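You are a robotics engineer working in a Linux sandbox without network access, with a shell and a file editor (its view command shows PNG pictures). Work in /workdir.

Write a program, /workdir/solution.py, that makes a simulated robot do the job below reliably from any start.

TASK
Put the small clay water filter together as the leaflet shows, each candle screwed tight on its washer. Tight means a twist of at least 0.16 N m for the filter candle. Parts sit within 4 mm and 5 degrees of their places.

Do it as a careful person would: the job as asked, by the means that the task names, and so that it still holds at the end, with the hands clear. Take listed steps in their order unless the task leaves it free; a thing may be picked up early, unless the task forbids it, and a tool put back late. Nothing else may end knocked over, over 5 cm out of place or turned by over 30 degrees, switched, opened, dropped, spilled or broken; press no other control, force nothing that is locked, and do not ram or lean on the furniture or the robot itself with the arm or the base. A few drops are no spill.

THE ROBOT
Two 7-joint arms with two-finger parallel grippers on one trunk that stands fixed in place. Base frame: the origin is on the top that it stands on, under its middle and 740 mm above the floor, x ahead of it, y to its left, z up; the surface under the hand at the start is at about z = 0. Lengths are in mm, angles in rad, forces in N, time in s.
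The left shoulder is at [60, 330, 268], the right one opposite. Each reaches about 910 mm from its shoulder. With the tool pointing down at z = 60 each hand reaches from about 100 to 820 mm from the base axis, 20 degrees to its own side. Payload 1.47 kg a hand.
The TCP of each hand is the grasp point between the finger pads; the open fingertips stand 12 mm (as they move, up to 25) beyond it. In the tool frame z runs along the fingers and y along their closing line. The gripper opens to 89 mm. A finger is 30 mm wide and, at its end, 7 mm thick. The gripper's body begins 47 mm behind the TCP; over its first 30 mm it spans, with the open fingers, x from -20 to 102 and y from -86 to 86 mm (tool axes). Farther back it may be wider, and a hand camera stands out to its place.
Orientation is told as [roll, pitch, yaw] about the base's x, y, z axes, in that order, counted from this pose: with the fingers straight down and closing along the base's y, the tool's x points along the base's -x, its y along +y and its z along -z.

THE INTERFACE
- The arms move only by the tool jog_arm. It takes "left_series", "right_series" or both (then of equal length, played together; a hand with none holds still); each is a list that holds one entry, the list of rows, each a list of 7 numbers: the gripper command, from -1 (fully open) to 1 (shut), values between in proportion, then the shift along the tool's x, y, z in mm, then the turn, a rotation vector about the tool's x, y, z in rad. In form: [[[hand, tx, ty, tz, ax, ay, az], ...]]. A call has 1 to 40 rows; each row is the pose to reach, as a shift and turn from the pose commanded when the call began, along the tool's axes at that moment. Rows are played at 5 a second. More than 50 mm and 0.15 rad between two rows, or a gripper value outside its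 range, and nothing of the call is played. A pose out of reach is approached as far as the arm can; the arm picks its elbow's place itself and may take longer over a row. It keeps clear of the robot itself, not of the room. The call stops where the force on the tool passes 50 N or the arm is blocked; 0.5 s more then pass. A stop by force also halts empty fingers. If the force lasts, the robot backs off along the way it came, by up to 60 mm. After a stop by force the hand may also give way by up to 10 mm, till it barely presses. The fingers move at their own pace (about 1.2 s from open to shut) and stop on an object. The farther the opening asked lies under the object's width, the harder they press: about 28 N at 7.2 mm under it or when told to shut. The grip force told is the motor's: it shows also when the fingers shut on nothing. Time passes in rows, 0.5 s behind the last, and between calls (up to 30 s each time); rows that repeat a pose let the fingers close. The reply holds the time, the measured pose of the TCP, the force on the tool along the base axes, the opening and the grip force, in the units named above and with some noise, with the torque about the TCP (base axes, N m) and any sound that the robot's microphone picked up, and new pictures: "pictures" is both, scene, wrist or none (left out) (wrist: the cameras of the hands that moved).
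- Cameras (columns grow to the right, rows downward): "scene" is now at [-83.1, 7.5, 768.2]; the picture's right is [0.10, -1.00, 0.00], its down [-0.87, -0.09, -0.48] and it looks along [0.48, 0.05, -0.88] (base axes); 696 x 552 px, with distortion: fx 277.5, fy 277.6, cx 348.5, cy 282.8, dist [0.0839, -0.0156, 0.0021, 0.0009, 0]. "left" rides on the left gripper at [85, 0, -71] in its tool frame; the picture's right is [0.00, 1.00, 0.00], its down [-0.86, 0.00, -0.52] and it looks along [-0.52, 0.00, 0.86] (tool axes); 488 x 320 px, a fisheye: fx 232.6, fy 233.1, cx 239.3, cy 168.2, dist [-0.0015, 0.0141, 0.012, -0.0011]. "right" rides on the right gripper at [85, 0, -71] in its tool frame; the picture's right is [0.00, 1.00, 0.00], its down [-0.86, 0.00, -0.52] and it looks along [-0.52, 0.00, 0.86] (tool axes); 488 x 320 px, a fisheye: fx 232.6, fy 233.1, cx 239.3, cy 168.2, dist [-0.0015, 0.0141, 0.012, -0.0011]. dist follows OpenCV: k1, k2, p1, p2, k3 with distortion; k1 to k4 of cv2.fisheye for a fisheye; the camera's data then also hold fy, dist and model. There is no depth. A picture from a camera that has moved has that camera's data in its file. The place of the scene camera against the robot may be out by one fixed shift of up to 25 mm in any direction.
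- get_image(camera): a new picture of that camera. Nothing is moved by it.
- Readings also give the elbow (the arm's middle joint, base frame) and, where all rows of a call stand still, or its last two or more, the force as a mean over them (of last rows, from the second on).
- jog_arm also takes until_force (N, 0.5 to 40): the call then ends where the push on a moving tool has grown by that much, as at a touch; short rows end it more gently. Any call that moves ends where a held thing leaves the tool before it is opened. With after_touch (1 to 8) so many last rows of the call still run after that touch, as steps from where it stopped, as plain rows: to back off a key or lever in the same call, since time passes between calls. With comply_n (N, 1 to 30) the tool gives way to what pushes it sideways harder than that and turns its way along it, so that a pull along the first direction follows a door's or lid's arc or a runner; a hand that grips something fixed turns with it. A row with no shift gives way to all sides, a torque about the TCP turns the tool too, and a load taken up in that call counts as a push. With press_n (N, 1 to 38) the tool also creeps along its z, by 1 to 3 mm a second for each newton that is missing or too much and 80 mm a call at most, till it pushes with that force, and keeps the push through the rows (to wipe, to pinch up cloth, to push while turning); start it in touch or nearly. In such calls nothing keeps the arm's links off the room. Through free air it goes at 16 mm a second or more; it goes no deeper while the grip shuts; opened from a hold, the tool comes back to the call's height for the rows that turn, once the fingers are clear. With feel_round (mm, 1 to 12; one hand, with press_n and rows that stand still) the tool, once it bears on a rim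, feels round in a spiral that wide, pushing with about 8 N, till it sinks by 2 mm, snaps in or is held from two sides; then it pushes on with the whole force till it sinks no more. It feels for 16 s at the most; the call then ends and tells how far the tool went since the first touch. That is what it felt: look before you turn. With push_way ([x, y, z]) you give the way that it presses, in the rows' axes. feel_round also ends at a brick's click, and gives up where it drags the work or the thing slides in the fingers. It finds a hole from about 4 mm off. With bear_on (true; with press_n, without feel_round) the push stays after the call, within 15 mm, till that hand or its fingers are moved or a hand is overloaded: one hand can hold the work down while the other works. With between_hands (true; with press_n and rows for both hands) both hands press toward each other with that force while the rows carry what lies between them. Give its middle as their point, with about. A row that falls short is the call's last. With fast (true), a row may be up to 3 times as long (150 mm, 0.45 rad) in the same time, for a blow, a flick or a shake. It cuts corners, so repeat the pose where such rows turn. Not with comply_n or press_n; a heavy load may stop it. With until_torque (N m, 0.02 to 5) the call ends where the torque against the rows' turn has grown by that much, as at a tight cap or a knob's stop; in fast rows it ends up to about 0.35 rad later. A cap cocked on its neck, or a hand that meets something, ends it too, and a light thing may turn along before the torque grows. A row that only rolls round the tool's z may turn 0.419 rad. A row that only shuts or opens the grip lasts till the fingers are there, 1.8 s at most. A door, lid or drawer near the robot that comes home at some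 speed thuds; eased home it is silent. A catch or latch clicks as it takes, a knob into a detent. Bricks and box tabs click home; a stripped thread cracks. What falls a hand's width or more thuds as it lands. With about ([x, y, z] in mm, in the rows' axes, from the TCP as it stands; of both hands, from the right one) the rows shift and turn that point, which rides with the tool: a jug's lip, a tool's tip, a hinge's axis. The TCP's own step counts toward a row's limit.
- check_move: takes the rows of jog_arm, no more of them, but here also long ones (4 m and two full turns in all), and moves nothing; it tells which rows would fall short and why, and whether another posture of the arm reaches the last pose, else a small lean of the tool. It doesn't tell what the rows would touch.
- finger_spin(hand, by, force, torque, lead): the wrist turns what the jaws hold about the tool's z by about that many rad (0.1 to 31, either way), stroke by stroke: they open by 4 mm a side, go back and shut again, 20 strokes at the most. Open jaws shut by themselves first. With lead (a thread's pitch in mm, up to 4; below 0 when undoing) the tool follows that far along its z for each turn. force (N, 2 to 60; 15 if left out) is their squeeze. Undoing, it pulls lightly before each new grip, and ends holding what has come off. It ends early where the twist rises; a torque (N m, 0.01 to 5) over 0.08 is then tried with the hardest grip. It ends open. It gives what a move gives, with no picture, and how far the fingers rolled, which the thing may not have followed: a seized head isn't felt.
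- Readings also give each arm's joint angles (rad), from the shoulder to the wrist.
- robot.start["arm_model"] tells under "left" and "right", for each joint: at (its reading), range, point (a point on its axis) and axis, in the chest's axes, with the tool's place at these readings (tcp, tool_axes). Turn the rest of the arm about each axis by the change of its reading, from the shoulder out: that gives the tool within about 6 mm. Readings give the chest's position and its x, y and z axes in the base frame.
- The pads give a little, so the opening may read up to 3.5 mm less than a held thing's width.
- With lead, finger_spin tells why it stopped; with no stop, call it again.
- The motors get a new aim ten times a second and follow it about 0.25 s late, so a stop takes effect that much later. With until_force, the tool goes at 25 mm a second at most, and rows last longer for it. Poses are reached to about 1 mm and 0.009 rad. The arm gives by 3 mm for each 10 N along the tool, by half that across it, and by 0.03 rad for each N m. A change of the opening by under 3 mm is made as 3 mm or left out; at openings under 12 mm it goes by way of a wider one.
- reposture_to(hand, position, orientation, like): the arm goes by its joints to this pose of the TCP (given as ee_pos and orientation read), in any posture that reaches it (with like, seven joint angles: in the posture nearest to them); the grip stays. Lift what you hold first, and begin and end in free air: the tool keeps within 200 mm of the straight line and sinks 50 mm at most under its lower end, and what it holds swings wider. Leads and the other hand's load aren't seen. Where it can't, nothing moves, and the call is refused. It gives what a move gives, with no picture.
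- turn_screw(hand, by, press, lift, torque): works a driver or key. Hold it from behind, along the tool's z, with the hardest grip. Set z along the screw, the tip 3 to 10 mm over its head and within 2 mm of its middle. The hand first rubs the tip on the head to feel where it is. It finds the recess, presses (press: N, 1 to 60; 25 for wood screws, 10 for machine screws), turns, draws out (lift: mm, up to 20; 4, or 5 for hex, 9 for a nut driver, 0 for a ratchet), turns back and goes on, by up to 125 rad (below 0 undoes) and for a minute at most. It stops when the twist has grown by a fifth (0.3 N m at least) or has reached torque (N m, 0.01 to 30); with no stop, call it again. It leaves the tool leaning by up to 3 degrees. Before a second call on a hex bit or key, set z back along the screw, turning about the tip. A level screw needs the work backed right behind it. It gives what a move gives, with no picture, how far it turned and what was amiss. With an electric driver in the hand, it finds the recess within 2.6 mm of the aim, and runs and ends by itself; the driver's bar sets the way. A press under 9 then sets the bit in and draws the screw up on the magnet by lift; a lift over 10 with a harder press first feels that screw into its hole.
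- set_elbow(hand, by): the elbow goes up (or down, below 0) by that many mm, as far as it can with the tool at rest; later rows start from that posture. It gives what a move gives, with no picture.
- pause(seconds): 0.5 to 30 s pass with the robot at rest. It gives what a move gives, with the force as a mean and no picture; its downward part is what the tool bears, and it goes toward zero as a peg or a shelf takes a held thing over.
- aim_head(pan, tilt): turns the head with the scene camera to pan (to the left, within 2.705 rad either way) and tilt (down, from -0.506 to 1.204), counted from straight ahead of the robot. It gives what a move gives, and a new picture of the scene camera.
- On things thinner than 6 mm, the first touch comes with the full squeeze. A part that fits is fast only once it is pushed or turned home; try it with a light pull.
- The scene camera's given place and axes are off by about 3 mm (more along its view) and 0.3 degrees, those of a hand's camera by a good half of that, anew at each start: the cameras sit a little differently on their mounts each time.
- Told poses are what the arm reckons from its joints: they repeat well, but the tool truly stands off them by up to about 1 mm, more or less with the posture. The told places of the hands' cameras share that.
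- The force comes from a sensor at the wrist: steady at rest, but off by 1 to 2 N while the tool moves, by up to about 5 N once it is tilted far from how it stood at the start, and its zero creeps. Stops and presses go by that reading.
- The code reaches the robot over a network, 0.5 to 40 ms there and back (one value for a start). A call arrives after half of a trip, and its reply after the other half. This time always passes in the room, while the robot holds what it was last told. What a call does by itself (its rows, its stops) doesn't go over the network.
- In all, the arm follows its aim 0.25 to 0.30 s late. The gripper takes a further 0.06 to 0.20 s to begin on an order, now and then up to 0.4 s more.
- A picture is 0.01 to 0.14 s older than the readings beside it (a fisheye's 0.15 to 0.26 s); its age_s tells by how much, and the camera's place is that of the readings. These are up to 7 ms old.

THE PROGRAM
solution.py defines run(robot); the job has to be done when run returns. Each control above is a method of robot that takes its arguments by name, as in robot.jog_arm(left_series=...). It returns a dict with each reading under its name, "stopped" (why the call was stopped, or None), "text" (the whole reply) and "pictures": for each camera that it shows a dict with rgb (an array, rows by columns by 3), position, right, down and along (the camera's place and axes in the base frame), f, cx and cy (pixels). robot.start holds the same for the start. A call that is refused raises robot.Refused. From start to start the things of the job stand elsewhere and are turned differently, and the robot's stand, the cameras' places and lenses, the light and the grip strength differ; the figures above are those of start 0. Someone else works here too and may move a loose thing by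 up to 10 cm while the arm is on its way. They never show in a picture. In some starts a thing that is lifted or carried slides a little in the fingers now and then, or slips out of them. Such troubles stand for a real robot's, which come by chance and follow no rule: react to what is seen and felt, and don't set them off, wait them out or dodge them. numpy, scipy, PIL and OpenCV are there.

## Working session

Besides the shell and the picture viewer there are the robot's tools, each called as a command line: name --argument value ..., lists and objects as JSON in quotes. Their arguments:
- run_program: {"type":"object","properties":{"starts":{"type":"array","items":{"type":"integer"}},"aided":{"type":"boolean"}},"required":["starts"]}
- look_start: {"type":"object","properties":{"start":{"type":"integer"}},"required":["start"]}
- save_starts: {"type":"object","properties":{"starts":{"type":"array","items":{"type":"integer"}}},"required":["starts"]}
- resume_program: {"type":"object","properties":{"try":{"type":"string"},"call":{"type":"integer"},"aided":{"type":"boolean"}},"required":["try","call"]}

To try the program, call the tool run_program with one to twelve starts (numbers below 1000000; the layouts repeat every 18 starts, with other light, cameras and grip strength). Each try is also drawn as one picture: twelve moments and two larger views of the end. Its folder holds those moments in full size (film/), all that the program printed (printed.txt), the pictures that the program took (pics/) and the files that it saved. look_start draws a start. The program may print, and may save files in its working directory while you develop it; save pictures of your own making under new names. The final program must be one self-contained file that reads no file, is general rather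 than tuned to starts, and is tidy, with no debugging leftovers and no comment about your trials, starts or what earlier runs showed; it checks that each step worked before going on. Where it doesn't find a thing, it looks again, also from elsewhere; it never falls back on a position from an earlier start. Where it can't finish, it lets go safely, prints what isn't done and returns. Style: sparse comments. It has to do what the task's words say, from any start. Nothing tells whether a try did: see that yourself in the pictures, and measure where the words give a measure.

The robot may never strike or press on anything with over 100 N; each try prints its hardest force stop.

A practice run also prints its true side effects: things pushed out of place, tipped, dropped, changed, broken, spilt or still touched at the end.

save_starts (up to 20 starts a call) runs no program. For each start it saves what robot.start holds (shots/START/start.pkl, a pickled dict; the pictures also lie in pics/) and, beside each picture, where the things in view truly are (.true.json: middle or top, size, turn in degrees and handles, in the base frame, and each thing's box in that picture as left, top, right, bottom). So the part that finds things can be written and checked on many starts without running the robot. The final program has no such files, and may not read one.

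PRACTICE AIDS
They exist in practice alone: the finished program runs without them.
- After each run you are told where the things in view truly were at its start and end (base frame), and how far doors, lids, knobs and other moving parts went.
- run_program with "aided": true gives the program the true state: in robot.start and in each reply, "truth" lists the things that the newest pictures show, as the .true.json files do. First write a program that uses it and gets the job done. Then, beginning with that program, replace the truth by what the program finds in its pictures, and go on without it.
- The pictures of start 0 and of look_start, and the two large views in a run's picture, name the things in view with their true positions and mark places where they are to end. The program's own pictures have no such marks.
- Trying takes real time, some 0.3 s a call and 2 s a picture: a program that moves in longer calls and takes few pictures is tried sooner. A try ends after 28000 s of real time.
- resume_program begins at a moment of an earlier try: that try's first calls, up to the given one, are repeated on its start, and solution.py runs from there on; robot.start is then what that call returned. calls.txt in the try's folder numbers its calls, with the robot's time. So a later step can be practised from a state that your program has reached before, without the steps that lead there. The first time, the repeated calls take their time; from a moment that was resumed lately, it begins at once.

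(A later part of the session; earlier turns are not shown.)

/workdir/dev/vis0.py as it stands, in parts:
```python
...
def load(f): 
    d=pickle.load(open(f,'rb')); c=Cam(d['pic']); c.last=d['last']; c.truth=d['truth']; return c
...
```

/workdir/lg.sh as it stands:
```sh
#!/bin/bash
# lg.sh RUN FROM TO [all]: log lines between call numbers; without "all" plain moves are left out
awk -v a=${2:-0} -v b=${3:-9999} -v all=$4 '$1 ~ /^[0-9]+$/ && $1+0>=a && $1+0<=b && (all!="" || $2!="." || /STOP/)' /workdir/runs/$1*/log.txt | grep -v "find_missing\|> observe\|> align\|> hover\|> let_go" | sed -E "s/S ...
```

```bash
cd /workdir && cat src/b_vision.py
```

```text
# ---------------------------------------------------------------- vision

def ramp(x, low, high):
    return np.clip((x - low) / (high - low), 0, 1)


def sample(image, uv):
    points = np.ascontiguousarray(uv, np.float32).reshape(-1, 2)
    points = np.vstack([points, np.zeros((-len(points) % 1024 or 1024, 2), np.float32)]).reshape(-1, 1024, 2)
    values = cv2.remap(image, points, None, cv2.INTER_LINEAR, borderValue=0)
    return values.ravel()[:uv.size // 2].reshape(uv.shape[:-1])


def camera_pose(picture):
    axes = np.array([picture["right"], picture["down"], picture["along"]], float).T
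    return np.array(picture["position"], float), Rotation.from_matrix(axes).as_matrix()


class View:
    """A picture with its camera, its colour classes and the parts of it that the hand hides."""

    def __init__(self, picture, arm=None):
        self.arm, self.pose = arm, arm.pose if arm else camera_pose(picture)
        self.focal = np.array([picture["f"], picture.get("fy", picture["f"])])
        self.centre = np.array([picture["cx"], picture["cy"]])
        self.lens, self.fisheye = np.array(picture["dist"], float), picture.get("model") == "fisheye"
        self.rgb = rgb = self.balanced(np.asarray(picture["rgb"], np.float32))
        r, g, b = cv2.split(rgb)
        least, most = rgb.min(2), rgb.max(2)
        bright = np.clip(np.percentile(least, 97), 170, 250)
        red, grey = ramp((r - g) / (r + 15), 0.25, 0.42), ramp(least / (most + 1), 0.65, 0.8)
        self.member = {
            "clay": red, "red": red, "blue": ramp((b - g) / (b + 25), 0.2, 0.3),
            "board": ramp((g - r) / (g + 15), 0.1, 0.18) * ramp((b - g) / (b + 25), 0.3, 0.22),
            "white": ramp(cv2.blur(least, (3, 3)) / bright, 0.6, 0.8) * grey,
            "black": ramp(most / bright, 0.4, 0.27) * (1 - red)}
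        self.shaded = {**self.member, "white": 0.6 * self.member["white"] + 0.4 * grey * ramp(least / bright, 0.1, 0.25)}
        r, g, b = cv2.split(22 * np.sqrt(rgb + 4))
        self.contrast = {"clay": r - g, "red": r - 2 * g + b, "blue": b - 1.2 * g + 0.2 * r,
                         "white": 1.4 * least - 0.4 * most, "black": -most}
        self.open = np.zeros(r.shape, np.float32)
        self.open[2:-2, 2:-2] = 1
        if arm:
            self.hide_hand()

    @staticmethod
    def balanced(rgb):
        grey = rgb[(rgb.min(2) > 0.72 * rgb.max(2)) & (rgb.min(2) > 60) & (rgb.max(2) < 240)]
        if len(grey) < 2000:
            return rgb
        return rgb / np.median(grey / grey.mean(1, keepdims=True), 0)

    def hide_hand(self):
        rows, columns = np.indices(self.open.shape)
        self.open[np.hypot(columns - self.centre[0], rows - self.centre[1]) > 245] = 0
        eye = self.camera()[0]
        for centre, radius in zip(*placed(finger_spheres(self.arm.width), *self.pose)):
            ring = centre + (radius + 1.5) * heading(fan(10)) @ swing(UP, unit(centre - eye)).T
            cv2.fillConvexPoly(self.open, self.project(ring).round().astype(np.int32), 0)
        self.open[-15:] = 0

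    def camera(self, mount=None):
        """Place and axes, corrected by the error of the mount (a shift and a turn in the tool frame)."""
        if not self.arm:
            return self.pose
        mount, (p, R) = self.arm.mount if mount is None else mount, self.pose
        return p + R @ (self.arm.eye + mount[:3]), R @ turn(mount[3:]) @ self.arm.eye_axes

    def project(self, points, mount=None):
        eye, axes = self.camera(mount)
        local = (points - eye) @ axes
        k = self.lens
        if self.fisheye:
            off = np.hypot(local[..., 0], local[..., 1]) + 1e-9
            angle = np.arctan2(off, local[..., 2])
            bent = angle * np.polyval([*k[::-1], 1], np.minimum(angle, 1.3) ** 2)
            return local[..., :2] * (bent / off)[..., None] * self.focal + self.centre
        x, y = np.moveaxis(np.clip(local[..., :2] / np.maximum(local[..., 2:], 1), -1.6, 1.6), -1, 0)
        r2 = x * x + y * y
        gain = 1 + r2 * (k[0] + r2 * (k[1] + r2 * k[4]))
        return np.stack([x * gain + 2 * k[2] * x * y + k[3] * (r2 + 2 * x * x),
                         y * gain + k[2] * (r2 + 2 * y * y) + 2 * k[3] * x * y], -1) * self.focal + self.centre


def evidence(views, colour, points):
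    """How much of the colour the views show at the points, and how many views see them."""
    total = count = 0
    for view in views:
        uv = view.project(points)
        seen = sample(view.open, uv)
        if colour not in ("clay", "red"):
            seen = seen * (1 - 0.8 * sample(view.member["clay"], uv))
        total, count = total + seen * sample(view.member[colour], uv), count + seen
    return total / (count + 0.05), count


def in_sight(eye, points, occluders):
    ways, far = unit(eye - points), norm(eye - points, axis=-1)
    run, free = np.full(far.shape, 2.0), np.ones(far.shape, bool)
    for _ in range(22 if occluders else 0):
        gap = np.min([o.gap(points + ways * np.minimum(run, far)[..., None]) for o in occluders], 0)
        free &= gap > 0
        run += np.maximum(gap, 2.5)
    return free


def outline(thing, eye):
    """Points where the thing's sections end as seen from the eye: (colour, points, outward ways), in its own frame."""
    eye = (eye - thing.p) @ thing.R
    out, parts = heading(fan(int(20 + 1.2 * thing.radius))), []
    for colour, rows in thing.sections:
        corners = np.vstack([rows[:, [2, 0]], rows[::-1][:, [1, 0]]])
        sides = np.roll(corners, -1, 0) - corners
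        normals = unit(sides[:, ::-1] * [1, -1])
        points, ways = [], []
        for (r, h), side, normal, before in zip(corners, sides, normals, np.roll(normals, 1, 0)):
            if r == 0:
                continue
            ring = out * r + UP * h
            a, b = (out * n[0] + UP * n[1] for n in (before, normal))
            face_a, face_b = (np.sum(n * (eye - ring), 1) for n in (a, b))
            edge = face_a * face_b < 0
            if before[0] * normal[1] > before[1] * normal[0]:
                points.append(ring[edge])
                ways.append(unit(a * np.abs(face_b)[:, None] + b * np.abs(face_a)[:, None])[edge])
            grazing = (r * normal[0] + (h - eye[2]) * normal[1]) / (np.hypot(*eye[:2]) * normal[0] + 1e-9)
            if normal[0] > 0.1 and abs(grazing) < 1:
                k = np.arange(2, norm(side), 4)[:, None] / norm(side)
                for radial in heading(bearing(eye) + np.array([-1, 1]) * np.arccos(grazing)):
                    points.append(radial * (r + k * side[0]) + UP * (h + k * side[1]))
                    ways.append(np.tile(radial * normal[0] + UP * normal[1], (len(k), 1)))
        parts.append((colour, np.vstack(points), np.vstack(ways)))
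    return parts


def edges(thing, view, reach, occluders):
    """The thing's outline points that should show in the view, with the colour edge nearest to each."""
    eye, found = view.camera()[0], []
    reach = max(reach, np.ceil(330 / norm(eye - thing.middle)))
    steps = np.arange(-reach, reach + 0.1, 0.5)
    for colour, local, ways in outline(thing, eye):
        points, ways = local @ thing.R.T + thing.p, ways @ thing.R.T
        uv = view.project(points)
        normals = unit(view.project(points + 0.3 * ways) - uv)

        def along(image, shift):
            return sample(image, uv[:, None] + normals[:, None] * (steps + shift)[:, None])

        inside, outside = along(view.shaded[colour], -2), along(view.shaded[colour], 2.5)
        drop = along(view.contrast[colour], -1) - along(view.contrast[colour], 1)
        fit = drop * ramp(inside - outside, 0.0, 0.4) * (1 - 0.4 * (steps / reach) ** 2)
        rows, best = np.arange(len(uv)), np.clip(fit.argmax(1), 1, len(steps) - 2)
        window = np.abs(steps - steps[best, None]) <= 1.01
        weight = np.maximum(drop - 0.5 * drop[rows, best, None], 0) * window + 1e-6 * window
        offset = (weight * steps).sum(1) / weight.sum(1)
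        keep = (along(view.open, 0)[:, len(steps) // 2] > 0.99) & (along(view.open, 0)[rows, best] > 0.99)
        beside = points + ways * 1.5
        keep &= (outside.min(1) < 0.7) & in_sight(eye, beside, [thing] + occluders)
        keep &= in_sight(2 * beside - eye, beside, [thing.part(colour)])
        found.append(np.column_stack([local, uv + normals * offset[:, None], normals, ramp(fit[rows, best], 12, 40)])[keep])
    return np.vstack(found)


def descend(residuals, x, weights, scale):
    """Gauss-Newton; the first residuals have the weights and are outliers well beyond the scale."""
    for _ in range(5):
        r = residuals(x)
        w = np.ones(len(r))
        w[:len(weights)] = weights / (1 + (r[:len(weights)] / scale) ** 2)
        J = np.stack([residuals(x + e) - r for e in np.eye(len(x)) * 1e-3], 1) * 1e3
        J = np.vstack([J * w[:, None], 0.03 * np.eye(len(x))])
        x = x - np.linalg.lstsq(J, np.r_[r * w, np.zeros(len(x))], rcond=None)[0]
    return x


def fit(thing, views, prior, occluders=(), reaches=(9, 5, 3, 2), marks=(), calibrate=False):
    """Moves the thing onto its edges in the views and returns the share of its outline that then lies on one.

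    prior(thing) gives residuals for what is known of its pose; marks are (view, point of the thing, pixel).
    With calibrate, the mount error of the views' camera is fitted too."""
    sight_lines = np.vstack([np.linspace(thing.middle, view.camera()[0], 16) for view in views])
    occluders = [o for o in occluders if o is not thing and o.gap(sight_lines).min() < thing.radius + thing.height / 2 + 20]
    arm, scale = views[0].arm, np.array([1, 1, 1, 100, 100, 100])
    for reach in reaches:
        matches = [edges(thing, view, reach, occluders) for view in views]
        strength = np.concatenate([m[:, 7] for m in matches])
        if strength.sum() < 8:
            return 0.0
        weights = np.concatenate([m[:, 7] * np.sqrt(40 / (20 + len(m))) for m in matches])
        middle, axes = thing.middle, thing.R

        def residuals(x):
            thing.R = axes @ turn(x[3:6] / 100)
            thing.p = middle + x[:3] - thing.axis * thing.height / 2
            mount = x[7:] / scale if calibrate else None
            rows = [np.sum((v.project(m[:, :3] @ thing.R.T + thing.p, mount) - m[:, 3:5]) * m[:, 5:7], 1) + x[6]
                    for v, m in zip(views, matches)]
            rows += [3 * (v.project(thing.p + thing.R @ point, mount) - uv) for v, point, uv in marks]
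            rows += [prior(thing), [x[5] * (0.01 if marks else 1000), x[6] / 0.15]]
            return np.concatenate(rows + ([x[7:] / [2, 2, 2, 0.3, 0.3, 0.3]] if calibrate else []))

        x = descend(residuals, np.r_[np.zeros(7), arm.mount * scale if calibrate else []], weights, 0.3 + 0.35 * reach)
        misses = residuals(x)[:len(weights)]
        if calibrate:
            arm.mount = x[7:] / scale
    slack = [np.full(len(m), max(0.65 * reaches[-1], 220 / norm(v.camera()[0] - thing.middle))) for v, m in zip(views, matches)]
    hits = (np.abs(misses) < np.concatenate(slack)) & (strength > 0.3)
    by_view = np.split(hits, np.cumsum([len(m) for m in matches])[:-1])
    return float(min([hits.sum() / (len(hits) + 6)] + [part.mean() + 0.25 for part in by_view if len(part) > 20]))


def near(expected, across, height, tilt):
    """A prior: the thing has about the expected place, height and slope (mm, mm, degrees)."""
    middle, axis = expected.middle, expected.axis.copy()
    slope = np.radians([tilt, tilt, 500] if abs(axis[2]) > 0.7 else [500, 500, tilt])
    return lambda thing: np.r_[(thing.middle - middle) / [across, across, height], (thing.axis - axis) / slope]


def visible(view, points, occluders):
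    return (sample(view.open, view.project(points)) > 0.99) & in_sight(view.camera()[0], points, occluders)


def stud_spots(plate, view, studs, occluders):
    """A map of small dark spots in the plane of the studs' tops, 4 cells to the mm; None where no stud shows."""
    if not visible(view, plate.studs[studs] + UP, occluders).any():
        return None
    line = np.arange(-240, 241) / 4
    cells = np.stack([*np.meshgrid(line, line), np.full((len(line), len(line)), STUD_TOP)], -1)
    uv = view.project(cells @ plate.R.T + plate.p)
    dark = np.where(sample(view.open, uv) > 0.99, sample(view.contrast["black"], uv), -255).astype(np.float32)
    core = cv2.GaussianBlur(dark, None, 4)
    halo = np.zeros((41, 41), np.uint8)
    cv2.circle(halo, (20, 20), 19, 1)
    return core - cv2.dilate(core, halo)


def fit_plate(plate, views, prior, occluders=(), studs=(0, 1, 2), calibrate=False):
    """Fits the plate, and its turn by the dark bores of the given studs; returns the quality and the studs seen."""
    studs, occluders = list(studs), [o for o in occluders if o is not plate]
    quality = fit(plate, views, prior, occluders, calibrate=calibrate)
    maps = [(view, stud_spots(plate, view, studs, occluders)) for view in views if studs and quality > 0.4]
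    maps = [(view, spots) for view, spots in maps if spots is not None]
    if not maps:
        return quality, []
    turns = np.radians(np.arange(-60, 60))
    cells = 240 + 4 * STUD_CIRCLE * heading(turns[:, None] + fan(3)[studs])[..., :2]
    found = sum(np.maximum(sample(cv2.dilate(spots, np.ones((9, 9))), cells), 0).sum(1) for _, spots in maps).argmax()
    marks, seen = [], set()
    for (view, spots), (stud, cell) in itertools.product(maps, zip(studs, cells[found].round().astype(int))):
        patch = spots[cell[1] - 16:cell[1] + 17, cell[0] - 16:cell[0] + 17]
        if patch.max() > 15:
            moments = cv2.moments(np.maximum(patch - 0.5 * patch.max(), 0))
            spot = (cell - 256 + np.array([moments["m10"], moments["m01"]]) / moments["m00"]) / 4
            marks.append((view, STUDS[stud], view.project(plate.p + plate.R @ [*spot, STUD_TOP])))
            seen.add(stud)
    if marks:
        plate.R = plate.R @ turn(UP * turns[found])
        quality = fit(plate, views, prior, occluders, (3, 2), marks, calibrate)
    return quality, sorted(seen)


# Circles that should (or, with a negative weight, should not) show a colour: (colour, height, radius, weight).
PATTERNS = {
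    "lower pot": [("clay", 142, 74, 0.7), ("clay", 80, 82, 0.3), ("clay", 142, 105, -0.6)],
    "upper pot": [("clay", 115, 77, 0.7), ("clay", 60, 82, 0.3), ("clay", 115, 105, -0.6)],
    "lid": [("clay", 12, 74, 0.5), ("clay", 20, 35, 0.5), ("clay", 12, 98, -0.6)],
    "plate": [("white", 28, 77, 0.5), ("white", 12, 25, 0.5), ("white", 28, 97, -0.6)],
    "ring": [("black", 4, 74, 1.0), ("black", 4, 58, -0.4), ("black", 4, 90, -0.4)],
    "washer": [("red", 3, 12.7, 1.0), ("red", 3, 26, -0.8), ("red", 3, 1, -0.3)],
    "candle": [("blue", 7, 14, 0.4), ("white", 30, 14, 0.2), ("white", 55, 14, 0.2), ("white", 78, 14, 0.2),
               ("white", 55, 36, -0.2)],
}


def grid(centre, radius, step):
    line = np.arange(-radius, radius + 1, step)
    cells = np.stack([*np.meshgrid(line, line), np.zeros((len(line), len(line)))], -1).reshape(-1, 3)
    return cells[norm(cells, axis=1) <= radius] + flat(centre)


def peaks(points, scores, apart, count):
    scores, best = np.array(scores), []
    while len(best) < count and len(scores) and scores.max() > 0.35:
        best.append(scores.argmax())
        scores[norm(points - points[best[-1]], axis=1) < apart] = 0
    return best


def guesses(kind, views, area, levels):
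    """Likely poses of such a thing resting at one of the levels, best first; area(step) gives the places to try."""
    model, pattern = Thing(kind, np.zeros(3)), PATTERNS[kind]
    around = heading(fan(16 if model.radius > 30 else 8))
    cells = area({"ring": 3, "washer": 3, "candle": 5}.get(kind, 7))
    stances = [(0.0, [np.eye(3)], pattern[0][0], np.array([pattern[0][2], 0, pattern[0][1]]))]
    if kind == "candle":
        stances = [(0.0, [np.eye(3)], "white", UP * 78), (model.height, [FINGERS_DOWN], "blue", UP * 7),
                   (model.radius, [swing(UP, way) for way in heading(fan(24))], "blue", UP * 7)]
    things, scores = [], []
    for level, (rise, turns, telltale, anchor) in itertools.product(levels, stances):
        spots = cells + UP * (level + rise + (turns[0] @ anchor)[2])
        spots = spots[evidence(views, telltale, spots)[0] > 0.45]
        for R in turns if len(spots) else []:
            p = spots - R @ anchor
            score = sum(weight * evidence(views, colour, p[:, None] + (around * r + UP * h) @ R.T)[0].mean(1)
                        for colour, h, r, weight in pattern)
            for i in peaks(p, score, 0.8 * model.radius, 12):
                things.append(Thing(kind, p[i], R))
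                scores.append(score[i])
    return [(scores[i], things[i]) for i in peaks(np.array([t.middle for t in things]), scores, 0.5 * model.radius, 80)]


def overlap(thing, other, depth=9.0):
    if isinstance(other, Thing):
        alike = other.kind == thing.kind or min(thing.radius, other.radius) > 30
        if alike and norm(thing.middle - other.middle) < min(60, 1.2 * thing.radius) or thing.gap(other.skin()).min() < -depth:
            return True
    return other.gap(np.vstack([thing.skin(), thing.middle])).min() < -depth


def likeness(thing, views, occluders):
    """The share of the thing's surface in sight that has its colour, for the colour that fares worst."""
    shares = []
    for colour in {colour for colour, _ in thing.sections}:
        right = count = 0
        for view in views:
            eye, (points, normals) = view.camera()[0], thing.part(colour).faces()
            seen = (np.sum(unit(eye - points) * normals, 1) > 0.3) & visible(view, points + normals, occluders + [thing])
            right, count = right + sample(view.shaded[colour], view.project(points))[seen].sum(), count + seen.sum()
        shares.append((right + 1.5) / (count + 2))
    return min(shares)


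def detect(kind, count, views, area, levels, known):
    """Up to so many things of the kind that fit the views well and are none of the known ones."""
    found, doubtful, tries = [], [], 0
    for score, thing in guesses(kind, views, area, levels):
        if len(found) == count or tries == 4 * count + 3:
            break
        others = [o for o in known + found if o.gap(thing.middle) < 260]
        if any(overlap(thing, o, 15) for o in others):
            continue
        close = sorted(views, key=lambda v: norm(v.camera()[0] - thing.middle))
        close = [v for v in close if visible(v, thing.skin(), others).mean() > 0.35][:3]
        if not close:
            continue
        tries += 1
        quality = fit(thing, close, near(thing, 30, 3, 4 if kind == "candle" else 2), others, (12, 7, 4, 3))
        quality *= ramp(likeness(thing, close, others), 0.2, 0.6) * ramp(score, -0.2, 0.65)
        if quality > 0.45 and not any(overlap(thing, o) for o in others):
            found += [thing] * bool(quality > 0.72)
            doubtful.append((quality, thing))
    for _, thing in sorted(doubtful, key=lambda pair: -pair[0]):
        if len(found) < count and not any(overlap(thing, o) for o in found):
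            found.append(thing)
    return found


def find_tap(pot, views):
    """The way that the lower pot's tap points, from its blue handle."""
    ways = heading(fan(180))
    spots = pot.p + np.array([ways * r + UP * TAP_HEIGHT for r in (120, 130, 140, 148)])
    shown = evidence(views, "blue", spots)[0].mean(0)
    best = np.convolve(np.tile(shown, 3), np.ones(3), "same")[180:360].argmax()
    close = degrees_between(ways, ways[best]) < 9
    return unit(shown[close] @ ways[close] + 1e-3 * ways[best])


def find_board(views):
    line = np.arange(-900, 1100, 4.0)
    cells = np.stack([*np.meshgrid(line, line), np.full((len(line), len(line)), BOARD_TOP)], -1)
    blue = (evidence(views, "board", cells)[0] > 0.55).astype(np.uint8)
    blue = cv2.morphologyEx(blue, cv2.MORPH_OPEN, np.ones((3, 3), np.uint8))
    count, labels, stats, _ = cv2.connectedComponentsWithStats(cv2.dilate(blue, np.ones((9, 9), np.uint8)))
    if count < 2:
        return None
    points = cells[(labels == 1 + stats[1:, cv2.CC_STAT_AREA].argmax()) & (blue > 0)][:, :2]
    centre, size, angle = cv2.minAreaRect(points.astype(np.float32))
    if max(size) < 500:
        return None
    return Board([*centre, 0], np.radians(angle + (0 if size[0] > size[1] else 90)))


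def find_leaflet(views, board):
    """The leaflet beside the board, from its bright face and the step in brightness round it."""
    slope = np.array([Leaflet.FRONT, 0, -Leaflet.HEIGHT])

    def on_face(poses, spots):
        across, lower = np.transpose(spots)
        yaw = poses[:, 2:]
        return (flat(poses)[:, None] + heading(yaw + np.pi / 2) * across[:, None] * Leaflet.HALF_WIDTH
                + heading(yaw) * lower[:, None] * slope[0] + UP * (Leaflet.HEIGHT + lower[:, None] * slope[2]))

    def border(inset):
        k, side = np.linspace(0.1, 0.9, 6), 1 - inset / Leaflet.HALF_WIDTH
        ends = inset / norm(slope), 1 - inset / norm(slope)
        return [(2 * x - 1, end) for x in k for end in ends] + [(s * side, x) for x in k for s in (-1, 1)]

    def step(poses, width):
        total = 0
        for view in views:
            inner, outer = (view.project(on_face(poses, border(d))) for d in (width, -width))
            seen = sample(view.open, inner) * sample(view.open, outer)
            white = view.member["white"]
            total = total + (seen * (sample(white, inner) - sample(white, outer))).sum(1)
        return total

    poses = np.array([[*board.point(u, side * v)[:2], bearing(-side * board.axes[1]) + yaw] for side in (-1, 1)
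                      for u in range(-600, 601, 20) for v in range(260, 520, 15) for yaw in (-0.3, -0.15, 0, 0.15, 0.3)])
    face, count = evidence(views, "white", on_face(poses, list(itertools.product((-0.85, 0, 0.85), (0.4, 0.95)))))
    poses = poses[(face.mean(1) > 0.5) & (count.mean(1) > 1)]
    if not len(poses):
        return None
    for width in (16, 10, 6, 4):
        best = poses[step(poses, width).argmax()]
        poses = best + np.array(list(itertools.product(range(-3, 4), repeat=3))) * [1, 1, 1 / 200] * width / 3
    return Leaflet(best, best[2]) if step(best[None], 6)[0] > 8 else None
```

```bash
cd /workdir && ls runs/033_start0 | grep -v '^v[0-9]' | head -30; grep '####\| ! ' runs/033_start0/log.txt; tail -5 runs/033_start0/printed.txt; ./lg.sh 033_start0 296 400 all | grep -v 'approach\|twisting' | head -120
```

```text
calls.txt
film
film.png
log.txt
pics
printed.txt
solution.py
start.pkl
state10.pkl
state11.pkl
state12.pkl
state7.pkl
state8.pkl
state9.pkl
 296 #### step 7 call 296 cpu 1
 407 #### step 8 call 407 cpu 6
 501 #### step 9 call 501 cpu 17
 519 #### step 10 call 519 cpu 21
 555 #### step 11 call 555 cpu 26
 590 #### step 12 call 590 cpu 29
 622 #### end cpu 34
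The filter is put together.
 296 #### step 7 call 296 cpu 1
 296 > mount_candle 1
 296 > pick L <candle [770.2 226.2 33.9] tilt 86.0>
 297 . jog l t461 [399.4 111.6 294.8] w 55.9 g 0.0 F [0.2 0.5 0.] Mz 0.03 q7 -1.78 
 298 . rep l t464 [563. 149.2 406.8] w 55.9 g 0.0 F [0.1 1.9 -0.1] Mz -0.03 q7 -1.46 
 299 . rep l t465 [738.7 273.6 189.2] w 55.9 g 0.0 F [-0.2 1.2 0.5] Mz 0.03 q7 -1.13 
 301 = measure True q0.88 [v57] <candle [768.4 226.3 34.] tilt 86.0> err[-0.6 -0.7 0.] tt90 ty167.0
 302 . rep l t468 [760.3 202.2 117.3] w 55.9 g 0.0 F [0.3 0. -0.7] Mz 0.02 q7 -1.55 
 304 = measure True q0.80 [v57,v58] <candle [768.4 226.3 34.] tilt 86.1> err[-0.6 -0.7 -0.] tt90 ty167.0
 305 . jog l t471 [762.6 205.8 89.4] w 55.9 g 0.2 F [-0.1 0.4 -0.6] Mz 0.01 q7 -1.55 
 306 . jog l t475 [764. 210.6 43.7] w 55.9 g 0.0 F [0. 0.6 -0.4] Mz 0.01 q7 -1.55 force': 4} 
 307 . jog l t476 [763.9 210.6 44.2] w 43.7 g 27.1 F [-0.2 0.7 -0.2] Mz 0.02 q7 -1.55 
 308 . jog l t478 [764.2 210. 73.5] w 43.7 g 27.1 F [0.1 0.4 -1.6] Mz 0.01 q7 -1.55 
 308 > hand_over L
 309 . REFUSED STOP reposture_to it found no way there; nothing moved [830.9 27.3 332.2] [0.3 0.7 0. 1.2 -1.2 0.1 -1.6] from [array([0.2, 1.1, 0. , 0.
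 310 . rep l t479 [863.1 172.4 212.4] w 43.7 g 27.3 F [0.9 2.1 -1.8] Mz -0.16 q7 -1.57 
 311 . rep l t481 [831.1 28. 332.6] w 43.7 g 27.0 F [0.7 4.2 -1.] Mz -0.53 q7 -1.59 
 312 . REFUSED STOP reposture_to it found no way there; nothing moved [441. -53. 299.] [0.4 0.4 0. 1.5 -2.2 -1.1 -1.6] from [array([0.3, 0.7, 0. , 1.2
 313 . REFUSED STOP reposture_to it found no way there; nothing moved [659.1 -90.1 347.1] [0.4 0.6 0. 1.4 -1.7 -0.5 -1.6] from [array([0.3, 0.7, 0. , 
 314 . rep l t482 [758. -45.4 353.2] w 43.7 g 27.1 F [1.3 4.5 -0.2] Mz -0.57 q7 -1.65 
 315 . rep l t483 [658.8 -89.9 347.6] w 43.7 g 27.1 F [1.3 4.2 0.5] Mz -0.42 q7 -1.61 
 316 . rep l t484 [440.7 -53.5 299.6] w 43.7 g 26.9 F [0.7 2.6 1.2] Mz 0.0 q7 -1.60 
 318 = check_load q0.88/0.88 v59 mid [-15.3 0.5 12.4] axis [-57. -0.2 5.6] err[0.1 -0.8 0.4] tt49 ty-4.0
 319 . jog r t487 [281.4 -424.3 439.9] w 66.0 g 0.0 F [-0.8 -0.3 0.5] Mz -0.01 q7 0.01 
 320 . rep r t489 [440.6 -143.3 365.5] w 66.0 g 0.2 F [-0.8 -0.3 -0.1] Mz -0.08 q7 1.39 
 321 . jog r t492 [441. -99.2 325.9] w 66.0 g 0.1 F [-0.6 0. 0.6] Mz -0.06 q7 1.36 force': 4} 
 322 . jog r t494 [440.9 -99.3 326.] w 43.7 g 27.7 F [-0.7 -0.1 0.7] Mz -0.02 q7 1.36 
 323 . jog l t495 [441.2 -53.2 299.5] w 65.5 g 0.1 F [0.8 2.2 2.] Mz 0.0 q7 -1.60 
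 324 . jog l t497 [443.6 -8.9 340.] w 65.5 g 0.1 F [0.5 2. 2.1] Mz 0.01 q7 -1.58 
 325 . rep l t499 [675.4 164.1 585.1] w 65.5 g 0.1 F [2.3 5.1 0.9] Mz -0.75 q7 -1.07 
 326 . rep l t500 [552.8 501.9 584.9] w 65.5 g 0.0 F [1.7 1.9 -1.8] Mz -0.01 q7 -0.53 
 327 . rep l t502 [281. 423. 439.7] w 65.5 g 0.1 F [0.2 0.3 -0.1] Mz 0.03 q7 -0.00 
 328 . rep r t505 [387.8 -19.8 357.3] w 43.2 g 26.4 F [-0.1 -0.2 -0.6] Mz -0.02 q7 0.17 
 329 . rep r t507 [349.9 58.8 271.7] w 43.2 g 25.8 F [0. -0.2 -1.2] Mz 0.01 q7 -1.16 
 331 = measure True q0.93 [v60] <plate [369.7 83.1 164.] tilt 0.0> err[-0.3 0.1 0.] tt0 ty70.0 yaw 40.1 [1]
 332 . rep r t510 [329.8 98.1 357.8] w 43.2 g 26.5 F [-0.8 0.1 -1.3] Mz 0.0 q7 -2.13 
 334 = check_load q0.50/0.53 v61 mid [-0.7 -0. 36.2] axis [1.1 -0.3 -57.3] err[0.6 -0.4 -0.6] tt0 ty-99.0
 334 = measure True q0.96 [v60,v61] <plate [369.6 83.2 164.] tilt 0.0> err[-0.4 0.2 0.] tt0 ty70.0 yaw 40.1 [1, 2]
 335 = weight 0.60
 336 . jog r t519 [330.3 97.2 268.5] w 43.2 g 26.9 F [-0.2 -0.2 -0.5] Mz 0.01 q7 -2.14 force': 5} 
 337 . jog r t520 [329.7 97.8 268.9] w 43.2 g 26.5 F [-0.2 -0.6 -0.9] Mz 0.01 q7 -2.14 
 338 . jog r t524 [330. 97.5 255.9] w 43.2 g 26.4 F [0.2 -0.2 -0.2] Mz 0.01 q7 -2.14 force': 1.5} STOP 16
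 338 = lower False off [-0. -0.3 2.9]
 339 . jog r t525 [329. 98.3 258.] w 43.2 g 26.1 F [-0.5 -0.4 -0.7] Mz 0.01 q7 -2.14 
 340 = weight 0.70
 341 . jog r t528 [329.4 98.7 269.] w 43.2 g 26.5 F [-0.5 -0.2 -1.1] Mz 0.0 q7 -2.13 
 342 . jog r t532 [329.9 98.2 255.7] w 43.2 g 26.3 F [-0.2 -0.8 -0.7] Mz 0.01 q7 -2.13 force': 1.5} STOP 16
 342 = lower False off [0.4 0.4 2.7]
 343 . jog r t533 [329.7 98.7 258.7] w 43.2 g 26.2 F [-0.3 -0.3 -1.1] Mz 0.01 q7 -2.13 
 344 = weight 1.00
 345 . jog r t536 [329.4 99.8 269.1] w 43.2 g 26.0 F [-0.6 0. -1.2] Mz 0.0 q7 -2.14 
 346 . jog r t539 [329.5 99.8 258.1] w 43.2 g 26.2 F [-0.3 -0.5 -0.6] Mz 0.01 q7 -2.14 force': 1.5} STOP 14
 346 = lower False off [-0.8 2. 5.1]
 347 . jog r t540 [329.4 99.9 260.3] w 43.2 g 26.0 F [-0.1 -0.1 -0.8] Mz 0.0 q7 -2.14 
 348 = weight 0.90
 349 . jog r t543 [328.3 99.5 268.4] w 43.2 g 26.0 F [-0.2 -0.3 -0.8] Mz 0.0 q7 -2.13 
 350 . jog r t546 [328.7 99.2 257.5] w 43.2 g 26.7 F [0.4 -0.8 0.2] Mz 0.01 q7 -2.13 force': 1.5} STOP 14
 350 = lower False off [-0.8 1.4 4.5]
 351 . jog r t547 [327.6 99.8 259.8] w 43.2 g 26.3 F [-0.5 -0.2 -1.] Mz 0.01 q7 -2.13 
 352 = weight 1.40
 353 . jog r t550 [327.6 100. 258.5] w 43.2 g 26.4 F [-0.6 -0.2 0.1] Mz 0.01 q7 -2.13 
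 353 > screw R
 355 . jog r t559 [327.9 99.1 256.5] w 43.2 g 25.8 F [1. -1.1 -0.1] Mz 0.02 q7 2.71 torque': 0.08} 
 356 . jog r t560 [328. 99.1 256.5] w 55.6 g 0.1 F [-0.5 -0.7 -0.2] Mz 0.01 q7 2.70 
 357 . jog r t560 [328.1 99.7 256.4] w 55.6 g 0.1 F [0. -0.7 0.2] Mz 0.02 q7 2.69 
 358 . jog r t564 [327.6 99.7 256.5] w 55.6 g 0.1 F [-0.2 -0.1 0.9] Mz 0.01 q7 -2.69 
 359 . jog r t565 [328.8 99.8 256.] w 55.6 g 0.1 F [-0.6 -0.8 0.5] Mz 0.02 q7 -2.68 
 360 . jog r t566 [328.3 98.5 256.1] w 55.6 g 0.0 F [-0.4 -0.3 0.6] Mz 0.01 q7 -2.68 
 361 . jog r t568 [328.3 99.8 256.4] w 55.6 g 0.1 F [0. -0.8 0.1] Mz 0.01 q7 -2.68 
 362 . jog r t570 [330.1 97.9 256.5] w 43.7 g 27.3 F [2.6 -2.8 1.] Mz 0.01 q7 -2.68 
 363 . jog r t582 [329.6 99. 255.1] w 43.7 g 27.5 F [2. -3. 0.9] Mz 0.05 q7 2.69 torque': 0.08} 
 364 . jog r t583 [327.6 99.3 254.4] w 55.9 g 0.1 F [-0.5 -0.6 0.6] Mz 0.02 q7 2.69 
 365 . jog r t584 [328.7 99.4 254.6] w 55.9 g 0.1 F [-0.4 -0.2 0.5] Mz 0.02 q7 2.69 
 366 . jog r t587 [328.8 99.5 254.6] w 55.9 g 0.0 F [-0.4 -0.1 0.7] Mz 0.02 q7 -2.68 
 367 . jog r t589 [329.1 99.4 254.3] w 55.9 g 0.0 F [-0.3 -0.2 0.5] Mz 0.01 q7 -2.67 
 368 . jog r t590 [329.9 98.6 254.6] w 43.9 g 27.5 F [2.2 -0.6 0.3] Mz -0.01 q7 -2.67 
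 369 . jog r t604 [330. 99.3 253.1] w 43.9 g 27.0 F [1.8 0.6 -0.2] Mz 0.03 q7 2.68 torque': 0.08} 
 370 . jog r t605 [329.5 99.2 252.8] w 55.9 g 0.0 F [-0.5 -0.4 0.2] Mz 0.01 q7 2.68 
 371 . jog r t606 [329.5 99.2 252.8] w 55.9 g 0.0 F [-0.6 -0.6 0.3] Mz 0.01 q7 2.68 
 372 . jog r t609 [328.9 99.7 252.8] w 55.9 g 0.0 F [-0.2 -0.7 0.5] Mz 0.0 q7 -2.68 
 373 . jog r t610 [329.9 99.7 252.8] w 55.9 g 0.1 F [-0.3 -0.3 0.4] Mz 0.01 q7 -2.68 
 374 . jog r t612 [330.2 99.4 253.] w 43.7 g 26.6 F [-0.7 -0.6 0.6] Mz 0.02 q7 -2.68 
 375 . jog r t614 [330.2 99.3 252.8] w 43.7 g 26.5 F [-0.1 -0.2 0.3] Mz 0.01 q7 -2.15 torque': 0.08} 
 376 . jog r t625 [330.3 99.8 252.] w 43.7 g 27.1 F [0.2 0.6 0.1] Mz 0.0 q7 0.13 torque': 0.08} 
 377 . jog r t637 [330.3 99.5 251.2] w 43.7 g 27.1 F [2.4 1.3 0.] Mz 0.05 q7 2.43 torque': 0.08} 
 378 . jog r t638 [330.1 98.8 250.9] w 55.6 g 0.0 F [0. -0.4 0.1] Mz 0.02 q7 2.43 
 379 . jog r t639 [329.1 99.9 250.7] w 55.6 g 0.1 F [0.2 -0.2 0.1] Mz 0.02 q7 2.43 
 380 . jog r t642 [329.6 100.1 250.7] w 55.6 g 0.0 F [0.1 -0.6 0.2] Mz 0.01 q7 -2.69 
 381 . jog r t643 [330. 99.3 251.3] w 55.6 g 0.0 F [-0.1 -0.2 0.] Mz 0.02 q7 -2.68 
 382 . jog r t645 [330.1 99.3 251.4] w 43.7 g 27.6 F [0. -0.1 0.6] Mz 0.04 q7 -2.68 
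 383 . jog r t657 [330.2 99.8 250.9] w 43.7 g 27.2 F [2.5 0.6 0.6] Mz 0.03 q7 -0.40 torque': 0.08} 
 384 . jog r t667 [330.4 99. 250.4] w 43.7 g 27.4 F [0.7 -0.3 0.3] Mz -0.05 q7 1.08 torque': 0.08} STOP 26
 386 . jog r t668 [330.6 99. 250.4] w 43.7 g 27.1 F [0.9 -0.4 0.3] Mz 0.09 q7 1.12 
 388 . jog r t670 [330.8 98.9 250.5] w 43.7 g 27.5 F [1. -0.5 0.4] Mz 0.11 q7 1.15 
 390 . jog r t672 [331.3 99. 250.5] w 43.7 g 27.3 F [3.1 0.9 0.7] Mz 0.21 q7 1.18 
 392 . jog r t674 [331.2 99.2 250.6] w 43.7 g 26.9 F [2.9 0.9 0.5] Mz 0.2 q7 1.22 
 394 . jog r t675 [331.3 99.4 250.7] w 43.7 g 27.3 F [3.3 1. 0.1] Mz 0.25 q7 1.25 
 396 . jog r t677 [331.6 99.4 250.9] w 43.7 g 26.8 F [2.9 2. 0.2] Mz 0.3 q7 1.28 
 398 . jog r t679 [331.3 99.8 251.1] w 43.7 g 26.5 F [2.9 3.4 0.1] Mz 0.25 q7 1.32 
 400 . jog r t681 [331. 100.1 251.1] w 43.2 g 26.7 F [3.6 3.1 0.2] Mz 0.29 q7 1.36 
```

```bash
cd /workdir && python - <<'E'
import pickle,glob
for f in sorted(glob.glob('runs/033_start0/v*.pkl')):
    d=pickle.load(open(f,'rb'))
    c=[(x['centre'],x['tilt'],x['yaw']) for x in d['truth'] if x['name']=='filter candle' and 'centre' in x and x['centre'][2]>150]
    print(f[-8:],c)
E
cat tmp/ed.py; cat tmp/lib.py | head -40; ls runs | tail -20
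```

```text
v057.pkl [([402.0, 110.0, 210.0], 0, 152.0)]
v058.pkl [([402.0, 110.0, 210.0], 0, 152.0)]
v059.pkl [([441.0, -72.0, 302.0], 49, -4.0), ([402.0, 110.0, 210.0], 0, 152.0)]
v060.pkl [([350.0, 59.0, 236.0], 1, -159.0), ([402.0, 110.0, 210.0], 0, 152.0)]
v061.pkl [([330.0, 98.0, 322.0], 0, -99.0), ([402.0, 110.0, 210.0], 0, 152.0)]
v062.pkl [([332.0, 101.0, 210.0], 0, -79.0), ([404.0, 101.0, 210.0], 0, 141.0)]
v063.pkl [([332.0, 101.0, 210.0], 0, -79.0), ([404.0, 101.0, 210.0], 0, 141.0)]
v064.pkl [([332.0, 101.0, 210.0], 0, -79.0), ([404.0, 101.0, 210.0], 0, 141.0)]
v065.pkl [([332.0, 101.0, 210.0], 0, -79.0), ([404.0, 101.0, 210.0], 0, 141.0)]
v066.pkl [([332.0, 101.0, 210.0], 0, -79.0), ([404.0, 101.0, 210.0], 0, 141.0)]
v067.pkl [([332.0, 101.0, 210.0], 0, -79.0), ([404.0, 101.0, 210.0], 0, 141.0)]
v068.pkl [([332.0, 101.0, 210.0], 0, -79.0), ([404.0, 101.0, 210.0], 0, 141.0)]
v069.pkl [([332.0, 101.0, 210.0], 0, -79.0), ([404.0, 101.0, 210.0], 0, 141.0)]
v070.pkl [([332.0, 101.0, 210.0], 0, -79.0), ([404.0, 101.0, 210.0], 0, 141.0)]
v071.pkl [([332.0, 101.0, 210.0], 0, -79.0), ([405.0, 101.0, 210.0], 0, 141.0), ([441.0, 8.0, 302.0], 45, 155.0)]
v072.pkl [([332.0, 101.0, 210.0], 0, -79.0), ([405.0, 101.0, 210.0], 0, 141.0), ([378.0, -33.0, 258.0], 31, 165.0)]
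v073.pkl [([332.0, 101.0, 210.0], 0, -79.0), ([405.0, 101.0, 210.0], 0, 141.0), ([368.0, 37.0, 321.0], 0, -108.0)]
v074.pkl [([338.0, 108.0, 210.0], 0, -87.0), ([410.0, 97.0, 210.0], 0, 133.0), ([365.0, 40.0, 210.0], 0, -168.0)]
v075.pkl [([338.0, 108.0, 210.0], 0, -87.0), ([410.0, 97.0, 210.0], 0, 133.0), ([365.0, 40.0, 210.0], 0, -168.0)]
v076.pkl [([339.0, 111.0, 210.0], 0, -93.0), ([409.0, 93.0, 210.0], 0, 128.0), ([358.0, 41.0, 210.0], 0, -174.0)]
v077.pkl [([339.0, 111.0, 210.0], 0, -93.0), ([409.0, 93.0, 210.0], 0, 128.0), ([358.0, 41.0, 210.0], 0, -174.0)]
v078.pkl [([339.0, 111.0, 210.0], 0, -93.0), ([409.0, 93.0, 210.0], 0, 128.0), ([358.0, 41.0, 210.0], 0, -174.0)]
v079.pkl [([339.0, 111.0, 210.0], 0, -93.0), ([409.0, 93.0, 210.0], 0, 128.0), ([358.0, 41.0, 210.0], 0, -174.0)]
v080.pkl [([339.0, 111.0, 210.0], 0, -93.0), ([409.0, 93.0, 210.0], 0, 128.0), ([358.0, 41.0, 210.0], 0, -174.0)]
v081.pkl [([339.0, 111.0, 210.0], 0, -93.0), ([409.0, 93.0, 210.0], 0, 128.0), ([358.0, 41.0, 210.0], 0, -174.0)]
v082.pkl [([339.0, 111.0, 210.0], 0, -93.0), ([409.0, 93.0, 210.0], 0, 128.0), ([358.0, 41.0, 210.0], 0, -174.0)]
v083.pkl [([339.0, 110.0, 210.0], 0, -93.0), ([409.0, 92.0, 210.0], 0, 127.0), ([358.0, 40.0, 210.0], 0, -174.0)]
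v084.pkl [([339.0, 110.0, 210.0], 0, -93.0), ([409.0, 92.0, 210.0], 0, 127.0), ([358.0, 40.0, 210.0], 0, -174.0)]
v085.pkl [([339.0, 110.0, 210.0], 0, -93.0), ([409.0, 92.0, 210.0], 0, 127.0), ([358.0, 40.0, 210.0], 0, -174.0)]
v086.pkl [([339.0, 110.0, 210.0], 0, -93.0), ([409.0, 92.0, 210.0], 0, 127.0), ([358.0, 40.0, 210.0], 0, -174.0)]
v087.pkl [([339.0, 110.0, 210.0], 0, -93.0), ([409.0, 92.0, 210.0], 0, 127.0), ([358.0, 40.0, 210.0], 0, -174.0)]
v088.pkl [([339.0, 110.0, 210.0], 0, -93.0), ([409.0, 92.0, 210.0], 0, 127.0), ([358.0, 40.0, 210.0], 0, -174.0)]
v089.pkl [([339.0, 110.0, 210.0], 0, -93.0), ([409.0, 92.0, 210.0], 0, 127.0), ([358.0, 40.0, 210.0], 0, -174.0)]
v090.pkl [([339.0, 110.0, 210.0], 0, -93.0), ([409.0, 92.0, 210.0], 0, 127.0), ([358.0, 40.0, 210.0], 0, -174.0)]
v091.pkl [([339.0, 110.0, 210.0], 0, -93.0), ([409.0, 92.0, 210.0], 0, 127.0), ([358.0, 40.0, 210.0], 0, -174.0)]
v092.pkl [([339.0, 110.0, 210.0], 0, -93.0), ([409.0, 92.0, 210.0], 0, 127.0), ([358.0, 40.0, 210.0], 0, -174.0)]
v093.pkl [([339.0, 110.0, 210.0], 0, -93.0), ([409.0, 92.0, 210.0], 0, 127.0), ([358.0, 40.0, 210.0], 0, -174.0)]
v094.pkl [([339.0, 110.0, 210.0], 0, -93.0), ([409.0, 92.0, 210.0], 0, 127.0), ([358.0, 40.0, 210.0], 0, -174.0)]
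v095.pkl [([339.0, 110.0, 210.0], 0, -93.0), ([409.0, 92.0, 210.0], 0, 127.0), ([358.0, 40.0, 210.0], 0, -174.0)]
v096.pkl [([339.0, 110.0, 210.0], 0, -93.0), ([409.0, 92.0, 210.0], 0, 127.0), ([358.0, 40.0, 210.0], 0, -174.0)]
v097.pkl [([339.0, 110.0, 210.0], 0, -93.0), ([409.0, 92.0, 210.0], 0, 127.0), ([358.0, 40.0, 210.0], 0, -174.0)]
def ed(f,*pairs):
    p='/workdir/'+f; s=open(p).read()
    for a,b in zip(pairs[::2],pairs[1::2]):
        assert s.count(a)==1,(f,s.count(a),a)
        s=s.replace(a,b)
    open(p,'w').write(s)
def cut(f,a,b,new):
    p='/workdir/'+f; s=open(p).read(); i=s.index(a); j=s.index(b,i) if b else len(s)
    open(p,'w').write(s[:i]+new+s[j:])
import sys,glob,pickle,time
exec(''.join(open(f).read() for f in sorted(glob.glob('/workdir/src/*.py'))))
np.set_printoptions(precision=2,suppress=True,linewidth=220)
class FArm:
    def __init__(s): s.mount=np.zeros(6)
def loadv(f,arms):
    d=pickle.load(open(f,'rb')); p=d['pic']; L=d['last']
    if p['model']!='fisheye': v=View(p)
    else:
        h=min(HANDS,key=lambda h:abs(norm(np.array(L[h+'_ee_pos'])-p['position'])-110.7))
        a=arms.setdefault(h,FArm()); a.pose=(np.array(L[h+'_ee_pos']),Rotation.from_euler('xyz',L[h+'_orientation']).as_matrix()@FINGERS_DOWN); a.width=L[h+'_gripper_width']; a.hand=h
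        if not hasattr(a,'eye'): e,ax=camera_pose(p); a.eye=np.array([85,0,-70.7]); a.eye_axes=a.pose[1].T@ax
        v=View(p,a)
    v.truth=d.get('truth'); v.name=f; v.last=L
    return v
KIND={'candle plate':'plate','rubber washer':'washer','sealing ring':'ring','upper clay pot':'upper pot','clay lid':'lid','filter candle':'candle','lower clay pot':'lower pot'}
def things_of(T):
    out=[]
    for t in T:
        k=KIND.get(t['name'])
        if not k: continue
        c=np.array(t['centre']); y=np.radians(t['yaw'])
        if k=='lower pot': c=c-31*heading(y-np.pi/2)
        tl=np.radians(t['tilt']); ax=UP*np.cos(tl)+heading(y-np.pi/2)*np.sin(tl)
        th=Thing(k,c,swing(UP,ax)); th.p=c-ax*th.height/2
        if not any(o.kind==k and norm(o.p-th.p)<10 for o in out): out.append(th)
    return out
def draw(v,things,occ=(),sc=3,box=None,reach=3,gamma=1):
    im=cv2.resize((255*(np.clip(v.rgb,0,255)/255)**gamma).astype(np.uint8)[...,::-1],None,fx=sc,fy=sc,interpolation=cv2.INTER_CUBIC)
    im[cv2.resize(v.open,None,fx=sc,fy=sc)<.5]//=2
    for t in things:
        m=edges(t,v,reach,[o for o in occ if o is not t]); uv=v.project(m[:,:3]@t.R.T+t.p)
        for a,b,w in zip(uv,m[:,3:5],m[:,7]):
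            cv2.circle(im,tuple(((a+.5)*sc-.5).round().astype(int).tolist()),1,(0,255,0) if w>.3 else (255,0,255),-1)
            if w>.3: im[int(np.clip((b[1]+.5)*sc,0,im.shape[0]-1)),int(np.clip((b[0]+.5)*sc,0,im.shape[1]-1))]=(0,255,255)
    if box:
        u=(v.project(things[0].middle)*sc).astype(int); x=int(np.clip(u[0]-box//2,0,im.shape[1]-box)); y=int(np.clip(u[1]-box//2,0,im.shape[0]-box)); im=im[y:y+box,x:x+box]
    return im
def sheet(ims,cols,f='/workdir/tmp/v.png'):
    h=max(i.shape[0] for i in ims); w=max(i.shape[1] for i in ims)
016_start3
017_start3
018_start3
019_start3
020_start3
021_start2
021_start3
022_start3
023_start3
024_start3
025_start3
026_start3
027_start3
028_start3
029_start3
030_start3
031_start3
032_start0
032_start2
033_start0
```

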